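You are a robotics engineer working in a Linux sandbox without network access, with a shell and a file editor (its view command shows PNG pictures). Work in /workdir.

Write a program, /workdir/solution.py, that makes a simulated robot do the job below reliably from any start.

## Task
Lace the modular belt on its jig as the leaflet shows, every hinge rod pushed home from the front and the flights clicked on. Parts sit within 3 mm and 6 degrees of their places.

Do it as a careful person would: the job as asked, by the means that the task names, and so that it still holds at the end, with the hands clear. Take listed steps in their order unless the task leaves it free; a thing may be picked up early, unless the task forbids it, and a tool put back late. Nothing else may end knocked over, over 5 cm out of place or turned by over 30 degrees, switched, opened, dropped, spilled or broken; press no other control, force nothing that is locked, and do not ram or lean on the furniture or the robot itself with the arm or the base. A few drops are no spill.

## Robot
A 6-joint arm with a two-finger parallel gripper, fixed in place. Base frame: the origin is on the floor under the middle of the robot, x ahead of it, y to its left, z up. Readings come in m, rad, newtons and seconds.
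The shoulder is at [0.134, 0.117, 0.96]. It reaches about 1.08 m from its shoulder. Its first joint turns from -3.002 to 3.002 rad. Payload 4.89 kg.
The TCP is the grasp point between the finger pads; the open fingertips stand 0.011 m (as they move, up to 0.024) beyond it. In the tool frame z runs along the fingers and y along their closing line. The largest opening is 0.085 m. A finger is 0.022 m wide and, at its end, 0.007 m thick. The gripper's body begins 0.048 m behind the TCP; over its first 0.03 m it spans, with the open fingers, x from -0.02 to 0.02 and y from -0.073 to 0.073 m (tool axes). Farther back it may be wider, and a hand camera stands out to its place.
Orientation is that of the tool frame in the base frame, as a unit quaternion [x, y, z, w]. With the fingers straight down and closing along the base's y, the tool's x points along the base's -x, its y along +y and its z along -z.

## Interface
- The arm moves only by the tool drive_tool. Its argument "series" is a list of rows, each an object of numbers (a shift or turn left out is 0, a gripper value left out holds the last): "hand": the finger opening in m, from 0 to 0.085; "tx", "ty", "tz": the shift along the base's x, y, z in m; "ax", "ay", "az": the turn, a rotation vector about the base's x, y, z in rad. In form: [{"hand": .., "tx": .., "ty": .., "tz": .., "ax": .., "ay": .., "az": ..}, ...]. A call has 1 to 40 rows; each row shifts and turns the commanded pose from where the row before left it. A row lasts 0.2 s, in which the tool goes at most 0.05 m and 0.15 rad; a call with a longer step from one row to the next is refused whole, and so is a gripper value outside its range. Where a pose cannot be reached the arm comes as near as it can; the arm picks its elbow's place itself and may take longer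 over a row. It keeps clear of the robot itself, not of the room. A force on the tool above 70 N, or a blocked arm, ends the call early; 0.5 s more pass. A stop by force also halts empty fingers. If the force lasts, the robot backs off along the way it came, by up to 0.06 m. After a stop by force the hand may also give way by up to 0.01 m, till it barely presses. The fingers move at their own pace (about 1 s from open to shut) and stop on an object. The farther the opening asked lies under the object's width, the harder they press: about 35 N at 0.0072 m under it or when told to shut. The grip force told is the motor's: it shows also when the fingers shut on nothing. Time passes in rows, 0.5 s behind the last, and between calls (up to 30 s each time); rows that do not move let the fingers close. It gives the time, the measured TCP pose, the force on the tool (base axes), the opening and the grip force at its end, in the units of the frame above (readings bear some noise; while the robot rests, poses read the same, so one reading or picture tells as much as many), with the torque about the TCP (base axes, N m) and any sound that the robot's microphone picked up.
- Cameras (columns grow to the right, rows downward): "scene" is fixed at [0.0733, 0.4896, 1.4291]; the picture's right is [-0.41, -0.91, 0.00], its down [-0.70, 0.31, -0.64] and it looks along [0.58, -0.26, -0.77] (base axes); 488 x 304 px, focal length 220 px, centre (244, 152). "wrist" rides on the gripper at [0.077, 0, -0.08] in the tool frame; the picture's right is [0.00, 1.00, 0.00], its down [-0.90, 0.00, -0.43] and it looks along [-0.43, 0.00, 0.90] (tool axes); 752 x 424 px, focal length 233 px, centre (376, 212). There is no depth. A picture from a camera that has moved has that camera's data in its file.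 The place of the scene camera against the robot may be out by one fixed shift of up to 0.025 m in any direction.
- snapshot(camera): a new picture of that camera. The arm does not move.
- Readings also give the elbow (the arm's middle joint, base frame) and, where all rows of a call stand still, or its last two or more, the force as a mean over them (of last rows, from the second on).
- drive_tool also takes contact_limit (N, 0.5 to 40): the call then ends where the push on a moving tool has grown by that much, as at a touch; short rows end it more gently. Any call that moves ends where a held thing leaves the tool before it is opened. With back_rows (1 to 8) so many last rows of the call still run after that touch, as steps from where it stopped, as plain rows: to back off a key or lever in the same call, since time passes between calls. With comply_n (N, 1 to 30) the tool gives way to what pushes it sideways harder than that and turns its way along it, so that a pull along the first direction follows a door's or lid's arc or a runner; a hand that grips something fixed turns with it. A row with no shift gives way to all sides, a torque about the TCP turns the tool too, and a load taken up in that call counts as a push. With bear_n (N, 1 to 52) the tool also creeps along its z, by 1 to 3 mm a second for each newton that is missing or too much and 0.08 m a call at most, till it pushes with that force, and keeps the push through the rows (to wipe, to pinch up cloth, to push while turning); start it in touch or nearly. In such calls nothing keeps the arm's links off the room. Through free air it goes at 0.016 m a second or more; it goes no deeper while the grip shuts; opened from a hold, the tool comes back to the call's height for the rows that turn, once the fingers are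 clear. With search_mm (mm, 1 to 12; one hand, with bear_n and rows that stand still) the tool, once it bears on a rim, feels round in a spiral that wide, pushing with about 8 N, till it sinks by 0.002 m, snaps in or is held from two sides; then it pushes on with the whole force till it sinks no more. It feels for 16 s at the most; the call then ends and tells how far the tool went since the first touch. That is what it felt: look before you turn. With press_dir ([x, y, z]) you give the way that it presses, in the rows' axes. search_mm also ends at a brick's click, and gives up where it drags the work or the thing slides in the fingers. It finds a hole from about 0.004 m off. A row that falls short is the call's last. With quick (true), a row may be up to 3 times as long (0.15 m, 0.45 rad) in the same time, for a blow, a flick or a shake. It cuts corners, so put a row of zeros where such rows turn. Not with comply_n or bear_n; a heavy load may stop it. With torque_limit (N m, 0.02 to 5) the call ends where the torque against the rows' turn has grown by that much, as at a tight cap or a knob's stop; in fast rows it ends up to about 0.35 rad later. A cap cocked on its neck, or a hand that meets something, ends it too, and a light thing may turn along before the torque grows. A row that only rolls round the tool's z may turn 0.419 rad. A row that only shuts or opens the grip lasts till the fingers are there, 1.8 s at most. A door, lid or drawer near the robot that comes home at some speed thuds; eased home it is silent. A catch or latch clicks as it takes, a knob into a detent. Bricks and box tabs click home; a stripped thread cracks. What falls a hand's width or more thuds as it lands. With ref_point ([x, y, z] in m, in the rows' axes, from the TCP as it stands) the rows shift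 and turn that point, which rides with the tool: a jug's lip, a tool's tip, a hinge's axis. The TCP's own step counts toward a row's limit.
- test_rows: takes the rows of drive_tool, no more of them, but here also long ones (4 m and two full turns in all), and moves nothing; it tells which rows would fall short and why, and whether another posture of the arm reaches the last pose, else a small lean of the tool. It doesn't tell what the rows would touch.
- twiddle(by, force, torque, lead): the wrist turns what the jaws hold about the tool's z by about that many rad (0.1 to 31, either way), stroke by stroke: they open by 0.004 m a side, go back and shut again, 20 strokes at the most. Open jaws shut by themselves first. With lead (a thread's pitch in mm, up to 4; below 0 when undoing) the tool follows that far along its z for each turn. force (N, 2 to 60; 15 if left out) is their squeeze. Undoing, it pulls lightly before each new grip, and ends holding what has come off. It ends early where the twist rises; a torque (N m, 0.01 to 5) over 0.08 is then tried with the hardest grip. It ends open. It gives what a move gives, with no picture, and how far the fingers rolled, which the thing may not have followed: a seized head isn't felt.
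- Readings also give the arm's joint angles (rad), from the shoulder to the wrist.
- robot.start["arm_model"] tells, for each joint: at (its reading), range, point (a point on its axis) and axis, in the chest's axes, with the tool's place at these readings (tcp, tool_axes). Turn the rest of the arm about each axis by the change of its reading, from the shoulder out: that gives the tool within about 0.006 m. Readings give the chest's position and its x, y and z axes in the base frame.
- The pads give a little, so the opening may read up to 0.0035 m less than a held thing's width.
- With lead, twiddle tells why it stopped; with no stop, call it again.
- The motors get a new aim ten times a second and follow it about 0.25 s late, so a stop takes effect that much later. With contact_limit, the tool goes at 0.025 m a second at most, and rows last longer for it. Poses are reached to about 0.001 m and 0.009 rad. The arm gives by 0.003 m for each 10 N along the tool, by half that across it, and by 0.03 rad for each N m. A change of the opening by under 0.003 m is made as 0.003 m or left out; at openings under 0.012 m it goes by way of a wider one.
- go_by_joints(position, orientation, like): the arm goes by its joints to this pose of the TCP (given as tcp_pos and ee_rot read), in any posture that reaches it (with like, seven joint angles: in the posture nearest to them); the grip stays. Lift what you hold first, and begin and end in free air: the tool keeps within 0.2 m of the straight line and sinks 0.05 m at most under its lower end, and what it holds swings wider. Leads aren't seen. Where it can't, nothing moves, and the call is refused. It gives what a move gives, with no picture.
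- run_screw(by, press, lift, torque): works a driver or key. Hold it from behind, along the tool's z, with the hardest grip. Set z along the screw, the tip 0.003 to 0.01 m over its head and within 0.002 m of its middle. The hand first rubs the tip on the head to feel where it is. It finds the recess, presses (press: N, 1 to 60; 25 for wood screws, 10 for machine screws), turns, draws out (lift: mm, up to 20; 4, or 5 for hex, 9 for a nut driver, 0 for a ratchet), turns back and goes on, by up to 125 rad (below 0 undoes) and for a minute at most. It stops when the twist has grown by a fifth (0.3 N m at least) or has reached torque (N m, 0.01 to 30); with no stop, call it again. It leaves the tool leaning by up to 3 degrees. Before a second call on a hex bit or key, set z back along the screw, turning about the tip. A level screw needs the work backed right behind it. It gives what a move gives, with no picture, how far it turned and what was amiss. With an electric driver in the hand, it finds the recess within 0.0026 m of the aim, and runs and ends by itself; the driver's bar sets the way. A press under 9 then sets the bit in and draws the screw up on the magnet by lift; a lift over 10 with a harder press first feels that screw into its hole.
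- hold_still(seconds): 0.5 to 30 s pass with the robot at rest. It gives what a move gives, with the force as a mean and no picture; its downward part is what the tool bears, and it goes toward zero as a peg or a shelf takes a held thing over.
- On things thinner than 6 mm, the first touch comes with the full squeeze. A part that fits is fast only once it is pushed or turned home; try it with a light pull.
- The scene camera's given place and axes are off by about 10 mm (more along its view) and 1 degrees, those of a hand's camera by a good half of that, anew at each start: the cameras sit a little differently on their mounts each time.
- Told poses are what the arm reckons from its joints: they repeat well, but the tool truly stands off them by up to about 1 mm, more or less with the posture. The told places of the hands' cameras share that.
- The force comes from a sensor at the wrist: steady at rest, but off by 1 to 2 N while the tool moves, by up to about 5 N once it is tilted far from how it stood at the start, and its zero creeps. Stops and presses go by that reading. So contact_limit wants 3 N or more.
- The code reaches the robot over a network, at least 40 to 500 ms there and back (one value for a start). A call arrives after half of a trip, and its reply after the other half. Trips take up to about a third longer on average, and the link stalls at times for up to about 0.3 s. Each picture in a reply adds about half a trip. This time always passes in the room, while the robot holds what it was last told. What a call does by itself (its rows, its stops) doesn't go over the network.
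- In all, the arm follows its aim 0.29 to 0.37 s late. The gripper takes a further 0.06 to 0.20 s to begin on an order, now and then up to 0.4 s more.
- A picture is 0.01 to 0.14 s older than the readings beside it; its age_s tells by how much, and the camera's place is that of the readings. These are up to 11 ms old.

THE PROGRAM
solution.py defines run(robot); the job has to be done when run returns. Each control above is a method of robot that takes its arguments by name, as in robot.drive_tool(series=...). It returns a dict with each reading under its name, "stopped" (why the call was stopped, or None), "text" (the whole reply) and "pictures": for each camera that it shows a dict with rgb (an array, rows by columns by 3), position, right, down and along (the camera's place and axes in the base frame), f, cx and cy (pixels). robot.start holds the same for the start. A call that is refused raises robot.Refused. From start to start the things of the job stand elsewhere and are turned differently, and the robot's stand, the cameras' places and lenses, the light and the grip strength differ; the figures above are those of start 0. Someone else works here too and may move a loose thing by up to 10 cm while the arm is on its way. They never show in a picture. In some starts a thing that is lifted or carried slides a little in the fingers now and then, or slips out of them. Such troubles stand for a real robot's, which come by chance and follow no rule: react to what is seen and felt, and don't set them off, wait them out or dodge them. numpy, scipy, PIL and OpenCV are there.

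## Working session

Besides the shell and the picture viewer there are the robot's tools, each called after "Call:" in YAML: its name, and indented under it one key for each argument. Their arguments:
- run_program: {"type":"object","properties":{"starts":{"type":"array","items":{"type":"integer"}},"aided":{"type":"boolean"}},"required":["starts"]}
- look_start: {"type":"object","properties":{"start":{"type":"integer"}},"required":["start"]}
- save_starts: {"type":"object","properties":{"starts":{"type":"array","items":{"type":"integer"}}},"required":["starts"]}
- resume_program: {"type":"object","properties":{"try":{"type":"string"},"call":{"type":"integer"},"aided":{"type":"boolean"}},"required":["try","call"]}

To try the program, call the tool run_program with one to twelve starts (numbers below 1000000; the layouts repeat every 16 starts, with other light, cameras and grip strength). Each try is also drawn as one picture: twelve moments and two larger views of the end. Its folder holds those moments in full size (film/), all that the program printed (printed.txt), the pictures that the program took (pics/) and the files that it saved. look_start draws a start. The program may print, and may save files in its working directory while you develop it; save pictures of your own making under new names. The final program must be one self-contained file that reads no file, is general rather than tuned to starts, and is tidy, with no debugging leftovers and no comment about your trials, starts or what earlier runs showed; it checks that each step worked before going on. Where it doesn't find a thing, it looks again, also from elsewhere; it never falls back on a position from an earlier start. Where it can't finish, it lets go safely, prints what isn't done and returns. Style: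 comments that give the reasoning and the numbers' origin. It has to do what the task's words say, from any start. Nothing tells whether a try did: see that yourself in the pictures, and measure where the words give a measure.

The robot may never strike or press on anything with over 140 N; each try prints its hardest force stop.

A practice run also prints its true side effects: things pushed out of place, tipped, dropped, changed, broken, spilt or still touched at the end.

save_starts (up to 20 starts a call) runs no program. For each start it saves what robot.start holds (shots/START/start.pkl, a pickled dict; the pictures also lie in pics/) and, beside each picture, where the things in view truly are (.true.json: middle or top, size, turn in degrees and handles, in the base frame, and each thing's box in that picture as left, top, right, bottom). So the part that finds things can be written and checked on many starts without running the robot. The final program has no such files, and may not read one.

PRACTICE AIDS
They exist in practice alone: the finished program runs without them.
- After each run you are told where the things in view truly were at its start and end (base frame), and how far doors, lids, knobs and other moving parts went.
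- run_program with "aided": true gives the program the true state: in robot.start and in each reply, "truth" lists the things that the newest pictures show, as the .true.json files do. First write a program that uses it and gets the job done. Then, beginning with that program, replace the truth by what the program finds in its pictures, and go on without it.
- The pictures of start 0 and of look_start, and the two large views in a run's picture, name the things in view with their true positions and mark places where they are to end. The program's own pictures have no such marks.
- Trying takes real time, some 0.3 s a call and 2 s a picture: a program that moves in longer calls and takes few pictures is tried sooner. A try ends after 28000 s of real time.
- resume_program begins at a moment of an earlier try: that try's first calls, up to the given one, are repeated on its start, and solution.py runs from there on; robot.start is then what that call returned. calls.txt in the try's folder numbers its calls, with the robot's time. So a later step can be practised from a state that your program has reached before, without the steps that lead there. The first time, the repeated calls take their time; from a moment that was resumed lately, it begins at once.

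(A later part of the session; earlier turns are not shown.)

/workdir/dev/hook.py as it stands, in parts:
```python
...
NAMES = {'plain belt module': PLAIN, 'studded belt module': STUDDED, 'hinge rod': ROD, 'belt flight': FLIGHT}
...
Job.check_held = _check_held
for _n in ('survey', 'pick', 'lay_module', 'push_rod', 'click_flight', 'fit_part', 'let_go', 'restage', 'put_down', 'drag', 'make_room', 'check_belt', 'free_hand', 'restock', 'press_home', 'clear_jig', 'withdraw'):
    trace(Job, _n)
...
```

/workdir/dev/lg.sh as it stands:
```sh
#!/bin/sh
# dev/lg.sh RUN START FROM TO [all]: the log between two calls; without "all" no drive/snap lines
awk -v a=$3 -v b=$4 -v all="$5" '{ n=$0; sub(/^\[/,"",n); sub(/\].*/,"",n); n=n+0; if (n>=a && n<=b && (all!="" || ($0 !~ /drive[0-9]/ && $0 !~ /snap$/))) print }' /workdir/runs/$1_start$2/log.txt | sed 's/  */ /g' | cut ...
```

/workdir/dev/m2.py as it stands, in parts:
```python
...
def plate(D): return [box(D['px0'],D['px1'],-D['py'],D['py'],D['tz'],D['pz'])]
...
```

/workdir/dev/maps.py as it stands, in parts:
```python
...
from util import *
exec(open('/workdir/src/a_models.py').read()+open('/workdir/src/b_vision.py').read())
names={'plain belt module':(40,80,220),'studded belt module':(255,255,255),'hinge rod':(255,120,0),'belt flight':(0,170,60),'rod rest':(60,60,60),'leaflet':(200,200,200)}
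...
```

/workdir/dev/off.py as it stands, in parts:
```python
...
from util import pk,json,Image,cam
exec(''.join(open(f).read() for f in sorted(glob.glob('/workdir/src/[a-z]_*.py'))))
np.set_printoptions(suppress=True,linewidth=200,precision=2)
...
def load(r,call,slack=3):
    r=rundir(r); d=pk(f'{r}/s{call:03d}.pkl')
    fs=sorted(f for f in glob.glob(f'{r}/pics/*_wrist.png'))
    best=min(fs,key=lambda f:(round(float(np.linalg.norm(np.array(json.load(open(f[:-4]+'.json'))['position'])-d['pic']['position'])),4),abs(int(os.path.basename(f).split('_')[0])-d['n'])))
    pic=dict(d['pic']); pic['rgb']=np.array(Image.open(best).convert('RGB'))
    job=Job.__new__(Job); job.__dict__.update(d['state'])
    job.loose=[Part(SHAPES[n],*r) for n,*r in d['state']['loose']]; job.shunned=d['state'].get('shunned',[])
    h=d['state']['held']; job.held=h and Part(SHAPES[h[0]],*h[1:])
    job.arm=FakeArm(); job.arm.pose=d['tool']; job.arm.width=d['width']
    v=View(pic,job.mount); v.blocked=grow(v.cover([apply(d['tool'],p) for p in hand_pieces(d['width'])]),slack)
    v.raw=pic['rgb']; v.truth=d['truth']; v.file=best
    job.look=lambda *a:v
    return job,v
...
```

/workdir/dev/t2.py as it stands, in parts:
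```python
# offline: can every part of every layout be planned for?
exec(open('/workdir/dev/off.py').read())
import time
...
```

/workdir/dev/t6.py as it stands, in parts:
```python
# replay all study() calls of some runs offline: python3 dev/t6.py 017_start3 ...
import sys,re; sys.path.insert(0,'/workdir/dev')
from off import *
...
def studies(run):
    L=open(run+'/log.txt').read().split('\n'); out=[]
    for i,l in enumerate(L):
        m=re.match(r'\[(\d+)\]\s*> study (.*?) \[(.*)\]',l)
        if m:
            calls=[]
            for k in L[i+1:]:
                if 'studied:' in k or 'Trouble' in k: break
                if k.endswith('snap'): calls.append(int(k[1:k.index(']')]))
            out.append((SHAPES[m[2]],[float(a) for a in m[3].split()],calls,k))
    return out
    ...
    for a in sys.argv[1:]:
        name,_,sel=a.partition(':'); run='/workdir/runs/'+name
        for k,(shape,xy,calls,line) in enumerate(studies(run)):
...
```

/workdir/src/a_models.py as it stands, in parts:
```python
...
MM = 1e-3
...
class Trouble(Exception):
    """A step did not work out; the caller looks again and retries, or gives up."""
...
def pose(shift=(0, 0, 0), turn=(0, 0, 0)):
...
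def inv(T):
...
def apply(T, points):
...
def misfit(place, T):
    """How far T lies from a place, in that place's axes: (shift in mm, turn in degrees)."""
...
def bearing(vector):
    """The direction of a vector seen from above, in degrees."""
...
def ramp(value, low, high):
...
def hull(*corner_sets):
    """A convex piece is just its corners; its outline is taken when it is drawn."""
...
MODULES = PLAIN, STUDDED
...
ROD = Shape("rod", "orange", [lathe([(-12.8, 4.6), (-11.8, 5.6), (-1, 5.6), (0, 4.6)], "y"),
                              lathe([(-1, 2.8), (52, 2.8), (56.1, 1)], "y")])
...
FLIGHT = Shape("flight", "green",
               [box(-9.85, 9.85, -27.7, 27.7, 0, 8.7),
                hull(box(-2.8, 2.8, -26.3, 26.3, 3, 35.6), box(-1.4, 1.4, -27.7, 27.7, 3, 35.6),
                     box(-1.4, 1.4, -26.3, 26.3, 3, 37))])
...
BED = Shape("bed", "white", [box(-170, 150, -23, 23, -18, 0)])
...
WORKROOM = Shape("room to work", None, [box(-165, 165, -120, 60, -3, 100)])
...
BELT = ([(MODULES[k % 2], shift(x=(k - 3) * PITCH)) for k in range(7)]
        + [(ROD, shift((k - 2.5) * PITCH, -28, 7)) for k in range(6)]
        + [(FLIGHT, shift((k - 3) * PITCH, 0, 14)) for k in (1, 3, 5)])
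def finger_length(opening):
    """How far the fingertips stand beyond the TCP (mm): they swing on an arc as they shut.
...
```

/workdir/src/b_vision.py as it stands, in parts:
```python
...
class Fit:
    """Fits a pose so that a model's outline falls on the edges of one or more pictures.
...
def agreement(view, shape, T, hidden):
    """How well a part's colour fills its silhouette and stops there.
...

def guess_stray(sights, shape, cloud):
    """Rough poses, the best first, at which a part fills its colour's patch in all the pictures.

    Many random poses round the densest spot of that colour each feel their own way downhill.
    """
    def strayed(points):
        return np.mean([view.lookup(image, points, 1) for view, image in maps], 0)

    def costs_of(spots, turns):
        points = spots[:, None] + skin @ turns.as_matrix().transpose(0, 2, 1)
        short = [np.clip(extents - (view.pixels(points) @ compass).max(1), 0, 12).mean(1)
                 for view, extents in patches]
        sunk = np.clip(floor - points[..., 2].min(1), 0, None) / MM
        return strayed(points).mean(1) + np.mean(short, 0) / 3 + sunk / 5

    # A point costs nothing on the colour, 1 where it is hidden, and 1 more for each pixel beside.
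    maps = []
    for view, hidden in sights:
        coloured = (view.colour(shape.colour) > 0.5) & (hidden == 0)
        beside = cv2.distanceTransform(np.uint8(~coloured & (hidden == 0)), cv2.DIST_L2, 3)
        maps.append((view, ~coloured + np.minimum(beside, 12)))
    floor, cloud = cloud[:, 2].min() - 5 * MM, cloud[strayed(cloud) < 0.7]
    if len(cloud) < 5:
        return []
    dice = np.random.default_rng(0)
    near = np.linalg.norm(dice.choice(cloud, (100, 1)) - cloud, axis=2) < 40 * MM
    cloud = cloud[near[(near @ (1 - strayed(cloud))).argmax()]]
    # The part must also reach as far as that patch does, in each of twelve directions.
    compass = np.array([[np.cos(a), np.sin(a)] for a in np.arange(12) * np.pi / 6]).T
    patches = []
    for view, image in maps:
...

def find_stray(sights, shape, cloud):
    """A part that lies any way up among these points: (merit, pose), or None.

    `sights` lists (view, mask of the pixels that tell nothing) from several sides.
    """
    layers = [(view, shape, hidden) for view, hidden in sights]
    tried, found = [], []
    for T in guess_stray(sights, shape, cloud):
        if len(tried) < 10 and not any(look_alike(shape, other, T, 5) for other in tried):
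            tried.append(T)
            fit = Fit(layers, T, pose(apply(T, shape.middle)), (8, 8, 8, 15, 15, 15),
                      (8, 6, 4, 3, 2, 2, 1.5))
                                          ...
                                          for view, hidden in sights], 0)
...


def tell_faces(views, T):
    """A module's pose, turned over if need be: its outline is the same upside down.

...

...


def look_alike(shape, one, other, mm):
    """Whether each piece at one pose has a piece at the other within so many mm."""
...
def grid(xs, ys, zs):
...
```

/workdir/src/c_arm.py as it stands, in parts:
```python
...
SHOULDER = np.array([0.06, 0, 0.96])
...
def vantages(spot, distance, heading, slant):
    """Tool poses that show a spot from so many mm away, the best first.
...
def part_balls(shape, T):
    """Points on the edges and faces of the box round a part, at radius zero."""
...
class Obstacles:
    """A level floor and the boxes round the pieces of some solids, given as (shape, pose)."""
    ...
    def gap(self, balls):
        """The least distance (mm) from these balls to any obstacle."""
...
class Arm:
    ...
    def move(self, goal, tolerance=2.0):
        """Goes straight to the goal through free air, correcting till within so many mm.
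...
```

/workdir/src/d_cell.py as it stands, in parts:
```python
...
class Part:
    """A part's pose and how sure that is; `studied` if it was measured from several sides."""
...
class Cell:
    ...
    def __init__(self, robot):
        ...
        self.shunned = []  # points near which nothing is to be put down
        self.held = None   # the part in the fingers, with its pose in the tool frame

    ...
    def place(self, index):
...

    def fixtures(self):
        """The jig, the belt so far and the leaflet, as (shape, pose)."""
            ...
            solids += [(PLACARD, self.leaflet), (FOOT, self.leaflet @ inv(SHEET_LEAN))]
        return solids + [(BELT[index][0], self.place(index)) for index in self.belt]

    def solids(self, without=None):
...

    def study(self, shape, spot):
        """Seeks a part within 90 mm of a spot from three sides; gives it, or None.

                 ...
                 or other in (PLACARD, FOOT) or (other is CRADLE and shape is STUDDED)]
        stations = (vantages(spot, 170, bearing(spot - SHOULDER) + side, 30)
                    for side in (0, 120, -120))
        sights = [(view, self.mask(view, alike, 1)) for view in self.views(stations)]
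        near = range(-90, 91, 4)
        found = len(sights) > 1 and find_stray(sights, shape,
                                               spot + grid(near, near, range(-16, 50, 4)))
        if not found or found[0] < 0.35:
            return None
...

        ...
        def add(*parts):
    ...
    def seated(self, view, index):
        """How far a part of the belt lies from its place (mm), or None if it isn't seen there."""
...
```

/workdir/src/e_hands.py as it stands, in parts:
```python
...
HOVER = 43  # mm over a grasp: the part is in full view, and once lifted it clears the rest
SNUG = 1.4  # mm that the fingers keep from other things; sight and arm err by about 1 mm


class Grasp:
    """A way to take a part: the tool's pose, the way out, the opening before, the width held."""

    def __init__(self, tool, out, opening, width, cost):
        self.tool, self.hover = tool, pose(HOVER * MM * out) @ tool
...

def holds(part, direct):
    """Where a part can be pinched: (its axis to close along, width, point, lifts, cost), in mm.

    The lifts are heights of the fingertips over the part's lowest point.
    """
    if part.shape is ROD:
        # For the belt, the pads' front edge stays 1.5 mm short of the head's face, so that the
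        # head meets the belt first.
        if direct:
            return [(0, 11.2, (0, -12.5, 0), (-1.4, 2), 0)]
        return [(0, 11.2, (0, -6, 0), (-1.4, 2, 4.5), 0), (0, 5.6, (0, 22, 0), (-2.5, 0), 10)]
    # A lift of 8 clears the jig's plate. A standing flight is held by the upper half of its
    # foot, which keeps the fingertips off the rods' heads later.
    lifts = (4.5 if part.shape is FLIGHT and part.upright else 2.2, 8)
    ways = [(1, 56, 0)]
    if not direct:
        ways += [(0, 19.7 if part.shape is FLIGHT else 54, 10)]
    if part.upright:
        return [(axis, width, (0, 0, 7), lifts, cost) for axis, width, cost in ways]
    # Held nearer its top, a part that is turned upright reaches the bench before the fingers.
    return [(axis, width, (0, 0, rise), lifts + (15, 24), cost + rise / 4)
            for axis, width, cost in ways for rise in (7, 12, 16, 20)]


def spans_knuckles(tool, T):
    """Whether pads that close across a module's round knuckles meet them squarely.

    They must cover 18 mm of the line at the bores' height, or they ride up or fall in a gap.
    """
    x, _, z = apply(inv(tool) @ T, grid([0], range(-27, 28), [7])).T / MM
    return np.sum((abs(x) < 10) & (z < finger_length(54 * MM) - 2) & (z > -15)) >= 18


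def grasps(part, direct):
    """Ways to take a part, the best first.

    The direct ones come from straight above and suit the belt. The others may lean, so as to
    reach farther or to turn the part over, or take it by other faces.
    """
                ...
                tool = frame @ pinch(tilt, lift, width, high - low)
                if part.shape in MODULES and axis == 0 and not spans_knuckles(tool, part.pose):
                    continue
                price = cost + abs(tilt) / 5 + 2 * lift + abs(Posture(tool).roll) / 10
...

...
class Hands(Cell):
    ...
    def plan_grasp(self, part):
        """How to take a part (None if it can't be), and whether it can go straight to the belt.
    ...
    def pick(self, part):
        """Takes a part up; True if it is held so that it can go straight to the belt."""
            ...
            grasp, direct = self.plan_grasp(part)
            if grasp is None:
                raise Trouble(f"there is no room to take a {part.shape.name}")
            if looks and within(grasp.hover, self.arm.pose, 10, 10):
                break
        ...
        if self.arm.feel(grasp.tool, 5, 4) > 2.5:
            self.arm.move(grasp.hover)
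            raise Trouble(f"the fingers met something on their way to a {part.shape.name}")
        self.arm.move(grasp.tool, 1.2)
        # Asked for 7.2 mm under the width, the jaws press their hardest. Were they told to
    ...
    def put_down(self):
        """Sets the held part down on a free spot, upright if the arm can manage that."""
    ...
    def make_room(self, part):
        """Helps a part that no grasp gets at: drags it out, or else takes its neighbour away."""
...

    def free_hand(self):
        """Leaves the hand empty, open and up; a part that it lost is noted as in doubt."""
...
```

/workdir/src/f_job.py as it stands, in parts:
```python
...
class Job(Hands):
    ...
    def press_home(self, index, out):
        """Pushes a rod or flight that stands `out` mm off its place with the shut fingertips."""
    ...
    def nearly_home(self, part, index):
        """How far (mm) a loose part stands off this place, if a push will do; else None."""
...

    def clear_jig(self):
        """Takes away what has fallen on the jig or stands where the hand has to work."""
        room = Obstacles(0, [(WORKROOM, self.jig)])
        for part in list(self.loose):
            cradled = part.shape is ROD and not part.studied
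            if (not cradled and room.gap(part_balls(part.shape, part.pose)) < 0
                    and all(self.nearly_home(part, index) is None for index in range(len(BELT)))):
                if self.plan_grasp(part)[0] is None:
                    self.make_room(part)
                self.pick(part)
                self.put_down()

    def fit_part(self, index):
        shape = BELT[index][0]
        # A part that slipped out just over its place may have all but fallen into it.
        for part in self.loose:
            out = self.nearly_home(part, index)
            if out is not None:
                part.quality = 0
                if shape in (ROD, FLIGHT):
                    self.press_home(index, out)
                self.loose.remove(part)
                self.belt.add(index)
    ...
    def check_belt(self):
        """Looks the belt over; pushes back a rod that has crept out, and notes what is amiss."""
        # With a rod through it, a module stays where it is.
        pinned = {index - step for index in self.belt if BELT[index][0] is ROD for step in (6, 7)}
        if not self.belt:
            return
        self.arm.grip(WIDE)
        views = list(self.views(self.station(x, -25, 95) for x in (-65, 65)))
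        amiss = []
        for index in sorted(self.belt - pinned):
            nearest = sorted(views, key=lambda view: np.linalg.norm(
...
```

```bash
cd /workdir; dev/lg.sh 018 7 189 290 | grep -E 'pick|drag|put_down|lay_mod|err|Trouble' | cut -c1-150;  dev/lg.sh 018 7 496 545 | grep -E 'pick|drag|put_down|err|Trouble' | cut -c1-150; dev/lg.sh 018 7 474 487 | grep flight | cut -c1-150
```

```text
[189] > drag studded module q=1.00 at [-223.2 -123.3 -14.1] yaw 1.9 tilt 165
[197] studded module q=0.81 at [-138.4 -135.9 -17.8] yaw 1.9 tilt 179 err [ 0.26 2.01 -1.94] yaw 179.9 tilt 180
[197] > drag studded module q=0.81 at [-138.4 -135.9 -17.8] yaw 1.9 tilt 179
[199] studded module q=0.87 at [-137.9 -136.4 -16.5] yaw 1.9 tilt 179 err [ 0.22 1.32 -0.6 ] yaw 179.9 tilt 180
[207] studded module q=0.87 at [-219.6 -106.3 -15.9] yaw 1.9 tilt 180 err [0.75 0.41 0.1 ] yaw 179.9 tilt 180
[207] > drag studded module q=0.87 at [-219.6 -106.3 -15.9] yaw 1.9 tilt 180
[209] studded module q=0.88 at [-220. -106.5 -15.5] yaw 1.9 tilt 179 err [0.37 0.5 0.46] yaw 179.9 tilt 180
[217] studded module q=0.88 at [-132.9 -122.2 -15. ] yaw 2.0 tilt 180 err [0.8 0.77 0.84] yaw 180.0 tilt 180
[217] > pick studded module q=0.88 at [-132.9 -122.2 -15. ] yaw 2.0 tilt 180
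[220] studded module q=0.91 at [-132.6 -123. -14.7] yaw 2.0 tilt 180 err [0.46 0.03 1.21] yaw 180.0 tilt 180
[224] > put_down
[229] > pick studded module q=1.00 at [-240. -100. 3.7] yaw -255.0 tilt 90
[232] studded module q=0.80 at [-238.9 -97.7 2.6] yaw -80.1 tilt 90 err [1.16 0.05 0.62] yaw 174.9 tilt 90
[234] studded module q=0.79 at [-238.9 -98.8 3.5] yaw -211.3 tilt 90 err [ 0.38 -0.76 1.52] yaw 43.7 tilt 90
[238] > put_down
[242] > pick studded module q=1.00 at [-240. -100. -14.3] yaw 75.0 tilt 0
[245] studded module q=0.88 at [-239. -100.5 -13.5] yaw 73.6 tilt 1 err [0.13 0.18 2.46] yaw -0.4 tilt 0
[249] > lay_module 5
[251] held: steady 196/0.62 [-0.71 -0.06 0.95 0.05 -0.05 -0.13] slid 203/0.65 [-1.48 -0.04 2. 0.17 -0.37 -0.14] err [ 0.09 -0.2 1.31] yaw 0.1 tilt 1
[258] > pick plain module q=0.80 at [-463.1 -14.8 -17.8] yaw 42.5 tilt 0
[261] plain module q=0.86 at [-462.7 -15.4 -17. ] yaw 42.2 tilt 2 err [ 0.14 -0.46 2.18] yaw 0.2 tilt 0
[266] > put_down
[270] > pick plain module q=1.00 at [-400. -20. -17.] yaw -225.0 tilt 0
[273] plain module q=0.89 at [-400.7 -19.7 -17. ] yaw -225.1 tilt 1 err [-0.09 -0.31 2.15] yaw -0.1 tilt 0
[278] > lay_module 6
[281] held: steady 264/0.83 [-0.23 -0.47 -0.11 0. -0.02 -0. ] slid 268/0.84 [-0.35 -0.47 0.06 -0.01 -0.22 -0. ] err [ 0.14 -0.11 2.44] yaw 0.4 tilt 1
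[496] > pick flight q=0.82 at [174.1 64.8 -14.1] yaw -72.5 tilt 90
[498] flight q=0.94 at [174. 64.9 -13.8] yaw -72.1 tilt 89 err [1.07 0.11 0.76] yaw -117.1 tilt 90
[502] !! Trouble in pick : the fingers did not close on the flight as they should
[502] !! Trouble in fit_part : the fingers did not close on the flight as they should
[510] studied: 0.83 flight q=1.00 at [174.5 65. -12.9] yaw -252.4 tilt 92 err [ 0.57 -0.21 1.66] yaw 62.6 tilt 90
[514] > pick flight q=1.00 at [174.5 65. -12.9] yaw -252.4 tilt 92
[520] > put_down
[530] > pick flight q=1.00 at [240. 60. -5.5] yaw -45.0 tilt 0
[533] flight q=0.92 at [239.8 59.4 -5.4] yaw -45.0 tilt 1 err [ 0.74 -0.39 2.1 ] yaw -0.0 tilt 0
[539] held: steady 210/0.82 [-0.15 -0.38 -0.05 -0.02 0.02 -0.01] slid 211/0.82 [-0.56 -0.41 0.38 -0.03 -0.14 -0.03] err [ 0.6 -0.03 2.07] yaw 0.2 tilt
[474] studied: 0.87 flight q=1.00 at [256.9 100.8 -5.1] yaw -172.9 tilt 0 err [ 0.07 -0.14 2.38] yaw -179.9 tilt 0
[478] flight q=1.00 at [256.9 100.8 -5.1] yaw -172.9 tilt 0
[478] flight q=0.82 at [174.1 64.8 -14.1] yaw -72.5 tilt 90
[482] > pick flight q=1.00 at [256.9 100.8 -5.1] yaw -172.9 tilt 0
```

```bash
cd /workdir; cat > dev/ed.py <<'EOF'
def sub(p,a,b):
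    s=open(p).read(); assert s.count(a)==1,(p,s.count(a),a); open(p,'w').write(s.replace(a,b))
def cut(p,a,b,new):
    s=open(p).read(); assert s.count(a)==1,(p,a); i=s.index(a); j=s.index(b,i+1) if b else len(s); open(p,'w').write(s[:i]+new+s[j:])
A,B,C,D,E,F=['/workdir/src/'+f for f in ('a_models.py','b_vision.py','c_arm.py','d_cell.py','e_hands.py','f_job.py')]
H='/workdir/dev/hook.py'
EOF
python3 - <<'EOF'
import sys; sys.path.insert(0,'dev')
from ed import *
cut(E,"def holds(part, direct):","def grasps(",'''def holds(part, direct):
    """Where a part can be pinched: (its axis to close along, width, point, lifts, cost), in mm.

    The lifts are heights of the fingertips over the part's lowest point.
    """
    if part.shape is ROD:
        # For the belt, the pads' front edge stays 1.5 mm short of the head's face, so that the
        # head meets the belt first.
        if direct:
            return [(0, 11.2, (0, -12.5, 0), (-1.4, 2), 0)]
        return [(0, 11.2, (0, -6, 0), (-1.4, 2, 4.5), 0), (0, 5.6, (0, 22, 0), (-2.5, 0), 10)]
    # A lift of 8 clears the jig's plate. A standing flight is held by the upper half of its
    # foot, which keeps the fingertips off the rods' heads later.
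    lifts = (4.5 if part.shape is FLIGHT and part.upright else 2.2, 8)
    ways = [(1, 56, 0)]
    if not direct:
        ways += [(0, 19.7 if part.shape is FLIGHT else 54, 10)]
    if part.upright:
        return [(axis, width, (0, 0, 7), lifts, cost) for axis, width, cost in ways]
    # Held nearer its top, a part that is turned upright reaches the bench before the fingers.
    return [(axis, width, (0, 0, rise), lifts + (5, 11, 15, 24), cost + rise / 4)
            for axis, width, cost in ways for rise in (7, 12, 16, 20)]


def bite(part, axis, width, tool):
    """How much of a module's or flight's face the pads cover when they close along an axis (mm2).

    A round knuckle counts as 3 mm wide; pads that cover little of it ride up or fall in a gap.
    """
    if part.shape is FLIGHT:
        face = FLIGHT_FACES[axis]
    else:
        face = MODULE_FACES[axis]
    x, _, z = apply(inv(tool) @ part.pose, face).T / MM
    return np.sum((abs(x) < 10) & (abs(z - finger_length(width * MM) + 19) < 18))


''')
sub(E,'''    if part.shape is FLIGHT:
        face = FLIGHT_FACES[axis]
    else:
        face = MODULE_FACES[axis]
    x, _, z = apply(inv(tool) @ part.pose, face).T / MM
''','''    x, _, z = apply(inv(tool) @ part.pose, FACES[part.shape is FLIGHT][axis]).T / MM
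''')
sub(E,'''SNUG = 1.4  # mm that the fingers keep from other things; sight and arm err by about 1 mm
''','''SNUG = 1.4  # mm that the fingers keep from other things; sight and arm err by about 1 mm
# One point for each mm2 of the faces that the pads can close on, along x and along y: a
# module's, then a flight's.
FACES = ((grid([0], range(-27, 28), (6, 7, 8)), grid(range(-11, 12), [0], range(1, 14))),
         (grid([0], range(-27, 28), range(1, 9)),
          hull(grid(range(-9, 10), [0], range(1, 9)), grid((-1, 0, 1), [0], range(9, 36)))))
''')
sub(E,'''                if part.shape in MODULES and axis == 0 and not spans_knuckles(tool, part.pose):
''','''                if part.shape is not ROD and bite(part, axis, width, tool) < 50:
''')
sub(E,'''            if grasp is None:
                raise Trouble(f"there is no room''','''            if grasp is None:
                part.quality = 0
                raise Trouble(f"there is no room''')
sub(E,'''        self.arm.move(grasp.hover)
        return direct
''','''        aside = self.sidestep(part, (grasp.hover - grasp.tool)[:3, 3])
        self.arm.move(aside @ grasp.tool)
        self.arm.move(aside @ grasp.hover)
        return direct

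    def sidestep(self, part, lift):
        """The shift that draws a part from under the belt's edge, or a rod out of its hinge.

        Lifted where it lies, it would tip a module up.
        """
        belt = Obstacles(0, self.laid())
        across = misfit(self.jig, pose(part.middle))[0][1]
        corners = apply(part.pose, part.shape.corners)
        swept = np.vstack([corners + share * lift for share in np.linspace(0.2, 1, 9)])
        for mm in range(0, 65, 8) if part.shape is ROD or abs(across) > 28 else ():
            step = np.sign(across) * mm * MM * self.jig[:3, 1]
            if belt.gap(np.c_[swept + step, np.zeros(len(swept))]) > 3:
                return pose(step)
        return pose()
''')
sub(D,'''    def fixtures(self):''','''    def laid(self):
        """The belt so far, as (shape, pose)."""
        return [(BELT[index][0], self.place(index)) for index in self.belt]

    def fixtures(self):''')
sub(D,"        return solids + [(BELT[index][0], self.place(index)) for index in self.belt]\n","        return solids + self.laid()\n")
# plausibility and hints
sub(B,'''def guess_stray(sights, shape, cloud):''','''def guess_stray(sights, shape, cloud, sunk):''')
sub(B,'''        sunk = np.clip(floor - points[..., 2].min(1), 0, None) / MM
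        return strayed(points).mean(1) + np.mean(short, 0) / 3 + sunk / 5''','''        return strayed(points).mean(1) + np.mean(short, 0) / 3 + sunk(points) / 5''')
sub(B,"    floor, cloud = cloud[:, 2].min() - 5 * MM, cloud[strayed(cloud) < 0.7]\n","    cloud = cloud[strayed(cloud) < 0.7]\n")
cut(B,"def find_stray(","def tell_faces(",'''def find_stray(sights, shape, cloud, sunk, hints):
    """A part that lies any way up among these points, or at a hinted pose: (merit, pose) or None.

    `sights` lists (view, mask of the pixels that tell nothing) from several sides;
    `sunk(points)` tells how many mm a set of points reaches into solid things.
    """
    layers = [(view, shape, hidden) for view, hidden in sights]
    tried, found = list(hints), []
    for T in guess_stray(sights, shape, cloud, sunk):
        if len(tried) < 12 and not any(look_alike(shape, other, T, 5) for other in tried):
            tried.append(T)
    for T in tried:
        fit = Fit(layers, T, pose(apply(T, shape.middle)), (8, 8, 8, 15, 15, 15),
                  (8, 6, 4, 3, 2, 2, 1.5))
        filled, spilt, _ = np.median([agreement(view, shape, fit.pose, hidden)
                                      for view, hidden in sights], 0)
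        # A module is the same both ways up but for its studs, which tell too little.
        sure = (filled - spilt) * ramp(sunk(apply(fit.pose, shape.pieces[0])), 5, 1)
        found.append((fit.count * sure, fit.support * sure, fit.pose))
    return max(found, key=lambda result: result[0])[1:] if found else None


''')
sub(D,'''        found = len(sights) > 1 and find_stray(sights, shape,
                                               spot + grid(near, near, range(-16, 50, 4)))
''','''        cloud = spot + grid(near, near, range(-16, 50, 4))
        places = [self.place(index) for index in range(len(BELT))
                  if BELT[index][0] is shape and index not in self.belt]
        hints = [T for T in places if np.linalg.norm(T[:3, 3] - spot) < 90 * MM][:2]
        found = len(sights) > 1 and find_stray(sights, shape, cloud, self.sunk, hints)
''')
sub(D,'''        stations = (vantages(spot, 170, bearing(spot - SHOULDER) + side, 30)
                    for side in (0, 120, -120))
''','''        # Each study takes other sides than the last.
        self.studies += 1
        heading = bearing(spot - SHOULDER) + 40 * (self.studies % 3 - 1)
        stations = (vantages(spot, 170, heading + side, 30) for side in (0, 120, -120))
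''')
sub(D,'''        self.held = None   # the part in the fingers''','''        self.studies = 0   # how often a part was sought from several sides
        self.held = None   # the part in the fingers''')
sub(D,'''    def study(self, shape, spot):''','''    def sunk(self, points):
        """How far (mm) each set of points reaches into the bench or the jig's bed."""
        local = apply(inv(self.jig), points)
        in_bed = np.minimum(local - BED.low, BED.high - local).min(-1)
        return np.maximum(in_bed, self.level - points[..., 2]).max(-1).clip(0) / MM

    def study(self, shape, spot):''')
cut(F,"    def clear_jig(self):","    def fit_part(",'''    def clear_jig(self):
        """Takes away what has fallen on the jig, against the belt or where the hand must work."""
        for part, index in itertools.product(list(self.loose), range(7)):
            if index not in self.belt and self.nearly_home(part, index) is not None:
                self.loose.remove(part)
                self.belt.add(index)
        # A module that is out of its place has to be free of its rods before it is laid anew.
        for index in sorted(self.belt):
            if BELT[index][0] is ROD and not {index - 7, index - 6} <= self.belt:
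                self.belt.remove(index)
                self.loose.append(Part(ROD, self.place(index), studied=True))
                self.move_away(self.loose[-1])
        room, belt = Obstacles(0, [(WORKROOM, self.jig)]), Obstacles(0, self.laid())
        for part in list(self.loose):
            body = part_balls(part.shape, part.pose)
            cradled = part.shape is ROD and not part.studied
            if (part in self.loose and not cradled
                    and (room.gap(body) < 0 or part.studied and belt.gap(body) < 15)
                    and all(self.nearly_home(part, index) is None for index in range(len(BELT)))):
                self.move_away(part)

''')
sub(E,'''    def free_hand(self):''','''    def move_away(self, part):
        if self.plan_grasp(part)[0] is None:
            self.make_room(part)
        self.pick(part)
        self.put_down()

    def free_hand(self):''')
sub(F,'''                if shape in (ROD, FLIGHT):
                    self.press_home(index, out)
''','''                self.press_home(index, out)
''')
sub(F,'''        # With a rod through it, a module stays where it is.
        pinned = {index - step for index in self.belt if BELT[index][0] is ROD for step in (6, 7)}
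        if not self.belt:
            return
''','''        if not self.belt:
            return
        # A flight hides its module; it would not be seen in its place if that were not.
        covered = {2 * (index - 13) + 1 for index in self.belt if BELT[index][0] is FLIGHT}
''')
sub(F,"sorted(self.belt - pinned)","sorted(self.belt - covered)")
sub(H,"'clear_jig', 'withdraw')","'clear_jig', 'withdraw', 'move_away')")
sub('dev/off.py',"job.shunned=d['state'].get('shunned',[])","job.shunned=d['state'].get('shunned',[]); job.studies=0")
EOF
cat > dev/t7.py <<'EOF'
# seated() margins at every check_belt of some runs
import sys,re; sys.path.insert(0,'/workdir/dev')
from off import *
import off
def stats(job,view,index):
    rec={}
    F0,a0=off.Fit,off.agreement
    def Fs(*a,**k): rec['f']=F0(*a,**k); return rec['f']
    def As(*a): rec['a']=a0(*a); return rec['a']
    off.Fit,off.agreement=Fs,As
    try: r=job.seated(view,index)
    finally: off.Fit,off.agreement=F0,a0
    return r,rec['f'],rec['a']
rows=[]
for run in sorted(f for a in sys.argv[1:] for f in glob.glob('/workdir/runs/'+a)):
    L=open(run+'/log.txt').read().split('\n')
    for i,l in enumerate(L):
        if '> check_belt' in l:
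            calls=[int(k[1:k.index(']')]) for k in L[i+1:i+6] if k.endswith('snap')][:2]
            if len(calls)<2 or '>' in ''.join(L[i+1:i+5]): continue
            (job,v1),(_,v2)=load(run,calls[0]),load(run,calls[1])
            th=[t for v in (v1,v2) if v.truth for t in (v.truth['things'] if isinstance(v.truth,dict) else v.truth)]
            for index in sorted(job.belt):
                sh=BELT[index][0]
                if sh in MODULES and 13+(index-1)/2 in job.belt: continue
                c=apply(job.place(index),sh.middle)
                t=min([t for t in th if NAMES.get(t['name']) is sh],key=lambda t:np.linalg.norm(t['centre']-c),default=None)
                bad=t is not None and (np.linalg.norm(t['centre']-c)>0.0042 or sh is not ROD and t['tilt']>4)
                s=[stats(job,v,index) for v in (v1,v2)]
                ok=any(r is not None for r,_,_ in s)
                b=max(s,key=lambda x:(x[0] is not None,x[1].support))
                rows.append((sh.name,bad,b[1].support,b[2][0],b[1].count))
                if bad or not ok: print(run[-11:],calls,index,'bad' if bad else 'good','->','ok' if ok else 'AMISS',[f"{f.support:.2f}/{a[0]:.2f}/{f.count} {f.moved.round(1)}" for _,f,a in s])
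for n in {r[0] for r in rows}:
    g=np.array([r[2:] for r in rows if r[0]==n and not r[1]]); print(n,len(g),'support',np.percentile(g[:,0],[0,2,50]),'filled',np.percentile(g[:,1],[0,2,50]),'count',np.percentile(g[:,2],[0,2,50]))
EOF
./build.sh x6; python3 dev/t6.py 018_start1:236 018_start0:132 018_start3:65 018_start9:162 | cut -c1-200 & python3 dev/t7.py '018_start*' '017_start[68]' '017_start1[13]' | cut -c1-220; wait
```

```text
1980 solution.py
/018_start3 [534, 536] 3 bad -> AMISS ['0.42/0.95/21 [-0.6  0.5  1.5  1.1 -0.1  0.7]', '0.37/0.89/23 [-0.3  0.4  1.2  0.4 -0.5  1. ]']
/018_start3 [552, 554] 3 bad -> ok ['0.51/0.95/25 [-0.2  0.3  2.   1.3 -0.5  1.7]', '0.42/0.90/28 [-1.8  0.6  2.7  1.9 -1.   1.9]']
/018_start3 [599, 601] 3 bad -> ok ['0.53/0.94/26 [-0.3  0.7  2.   1.3 -0.1  0.3]', '0.27/0.87/16 [-0.3  0.4  0.3 -0.  -0.   0.1]']
/018_start3 [627, 629] 3 bad -> ok ['0.53/0.93/27 [-0.9 -0.3  1.9  1.4  0.3 -0.2]', '0.22/0.86/13 [ 0.1  0.3  0.4  0.1  0.4 -0.2]']
/018_start3 [660, 662] 3 bad -> ok ['0.60/0.93/31 [-0.6 -0.6  2.3  1.8  0.3 -0.2]', '0.38/0.86/23 [ 0.4 -0.8 -0.   0.2  0.   0.3]']
/018_start4 [329, 331] 2 bad -> AMISS ['0.00/0.81/0 [0. 0. 0. 0. 0. 0.]', '0.00/0.79/0 [0. 0. 0. 0. 0. 0.]']
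/018_start4 [360, 362] 2 bad -> AMISS ['0.00/0.80/0 [0. 0. 0. 0. 0. 0.]', '0.00/0.79/0 [0. 0. 0. 0. 0. 0.]']
/018_start4 [408, 410] 2 bad -> ok ['0.46/0.95/33 [-1.3  3.   1.7 -0.1 -1.1  2.1]', '0.62/0.93/21 [-0.9  2.5  1.6 -0.8 -0.6  1.1]']
/018_start5 [299, 301] 3 bad -> ok ['0.51/0.97/24 [-0.4  1.3  1.7  0.7 -0.9  2. ]', '0.42/0.91/28 [-0.2  0.2  2.1  1.7 -1.3  2. ]']
/018_start5 [353, 355] 3 bad -> ok ['0.56/0.94/27 [-1.   0.3  1.7  1.4  0.  -0.3]', '0.32/0.90/21 [ 0.1  0.2  1.8  1.8 -0.2  0.7]']
/018_start5 [387, 389] 3 bad -> ok ['0.63/0.92/31 [-0.5 -1.   2.1  2.   0.2 -0.1]', '0.27/0.88/18 [-0.3  0.1  1.8  1.7  0.3  0.1]']
/018_start5 [419, 421] 3 bad -> ok ['0.55/0.92/28 [-1.5 -0.7  1.8  2.1  0.4 -0.6]', '0.26/0.87/17 [0.7 0.3 1.3 1.4 0.4 0. ]']
/018_start5 [450, 452] 3 bad -> ok ['0.59/0.91/29 [-0.9 -0.8  1.9  2.1  0.3 -0.3]', '0.49/0.93/37 [-2.7  1.3  2.8  0.5 -2.5  0.5]']
studded module 126 support [0.51 0.63 0.89] filled [0.86 0.91 0.97] count [31. 34. 56.]
flight 36 support [0.91 0.93 0.99] filled [0.74 0.74 0.86] count [ 79.   82.5 139. ]
plain module 232 support [0.59 0.7  0.86] filled [0.86 0.89 0.94] count [27. 32. 55.]
rod 216 support [0.93 0.96 1.  ] filled [0.83 0.88 0.98] count [21. 22. 26.]
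018_start1 [236, 238, 241] studded module [79.7, -1.4] 5s merit 0.81 FOUND [79.  0.  9.] tilt 1 | true [79. -1.  9.] tilt 0
018_start0 [132, 134, 136] studded module [-27.3, 53.4] 4s merit 0.85 FOUND [-65.  69. -10.] tilt 8 | true [-66.  69. -12.] tilt 8
018_start3 [65, 67, 69] plain module [-119.1, 0.2] 4s merit 0.72 FOUND [-120.   -0.    8.] tilt 0 | true [-121.   -1.    6.] tilt 0
018_start9 [162, 164, 166] rod [1.6, -45.6] 4s merit 0.67 FOUND [ 20. -39.   3.] tilt 44 | true [ 19. -40.   3.] tilt 54
```

```bash
cd /workdir; ls; wc -l src/*.py dev/*.py
```

```text
__pycache__
build.sh
dev
pics
runs
shots
solution.py
src
start0
   209 src/a_models.py
   507 src/b_vision.py
   245 src/c_arm.py
   316 src/d_cell.py
   331 src/e_hands.py
   216 src/f_job.py
     6 dev/ed.py
   130 dev/hook.py
     9 dev/m1.py
    49 dev/m2.py
    61 dev/m3.py
    16 dev/m4.py
    13 dev/m5.py
    15 dev/m6.py
    28 dev/maps.py
    41 dev/off.py
    18 dev/t1.py
    35 dev/t2.py
     8 dev/t3.py
    12 dev/t4.py
    18 dev/t5.py
    56 dev/t6.py
    35 dev/t7.py
    44 dev/util.py
    57 dev/vis.py
     6 dev/x1.py
    21 dev/x2.py
     6 dev/x3.py
    16 dev/x4.py
    26 dev/x5.py
    26 dev/x6.py
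    41 dev/xlib.py
  2617 total
```

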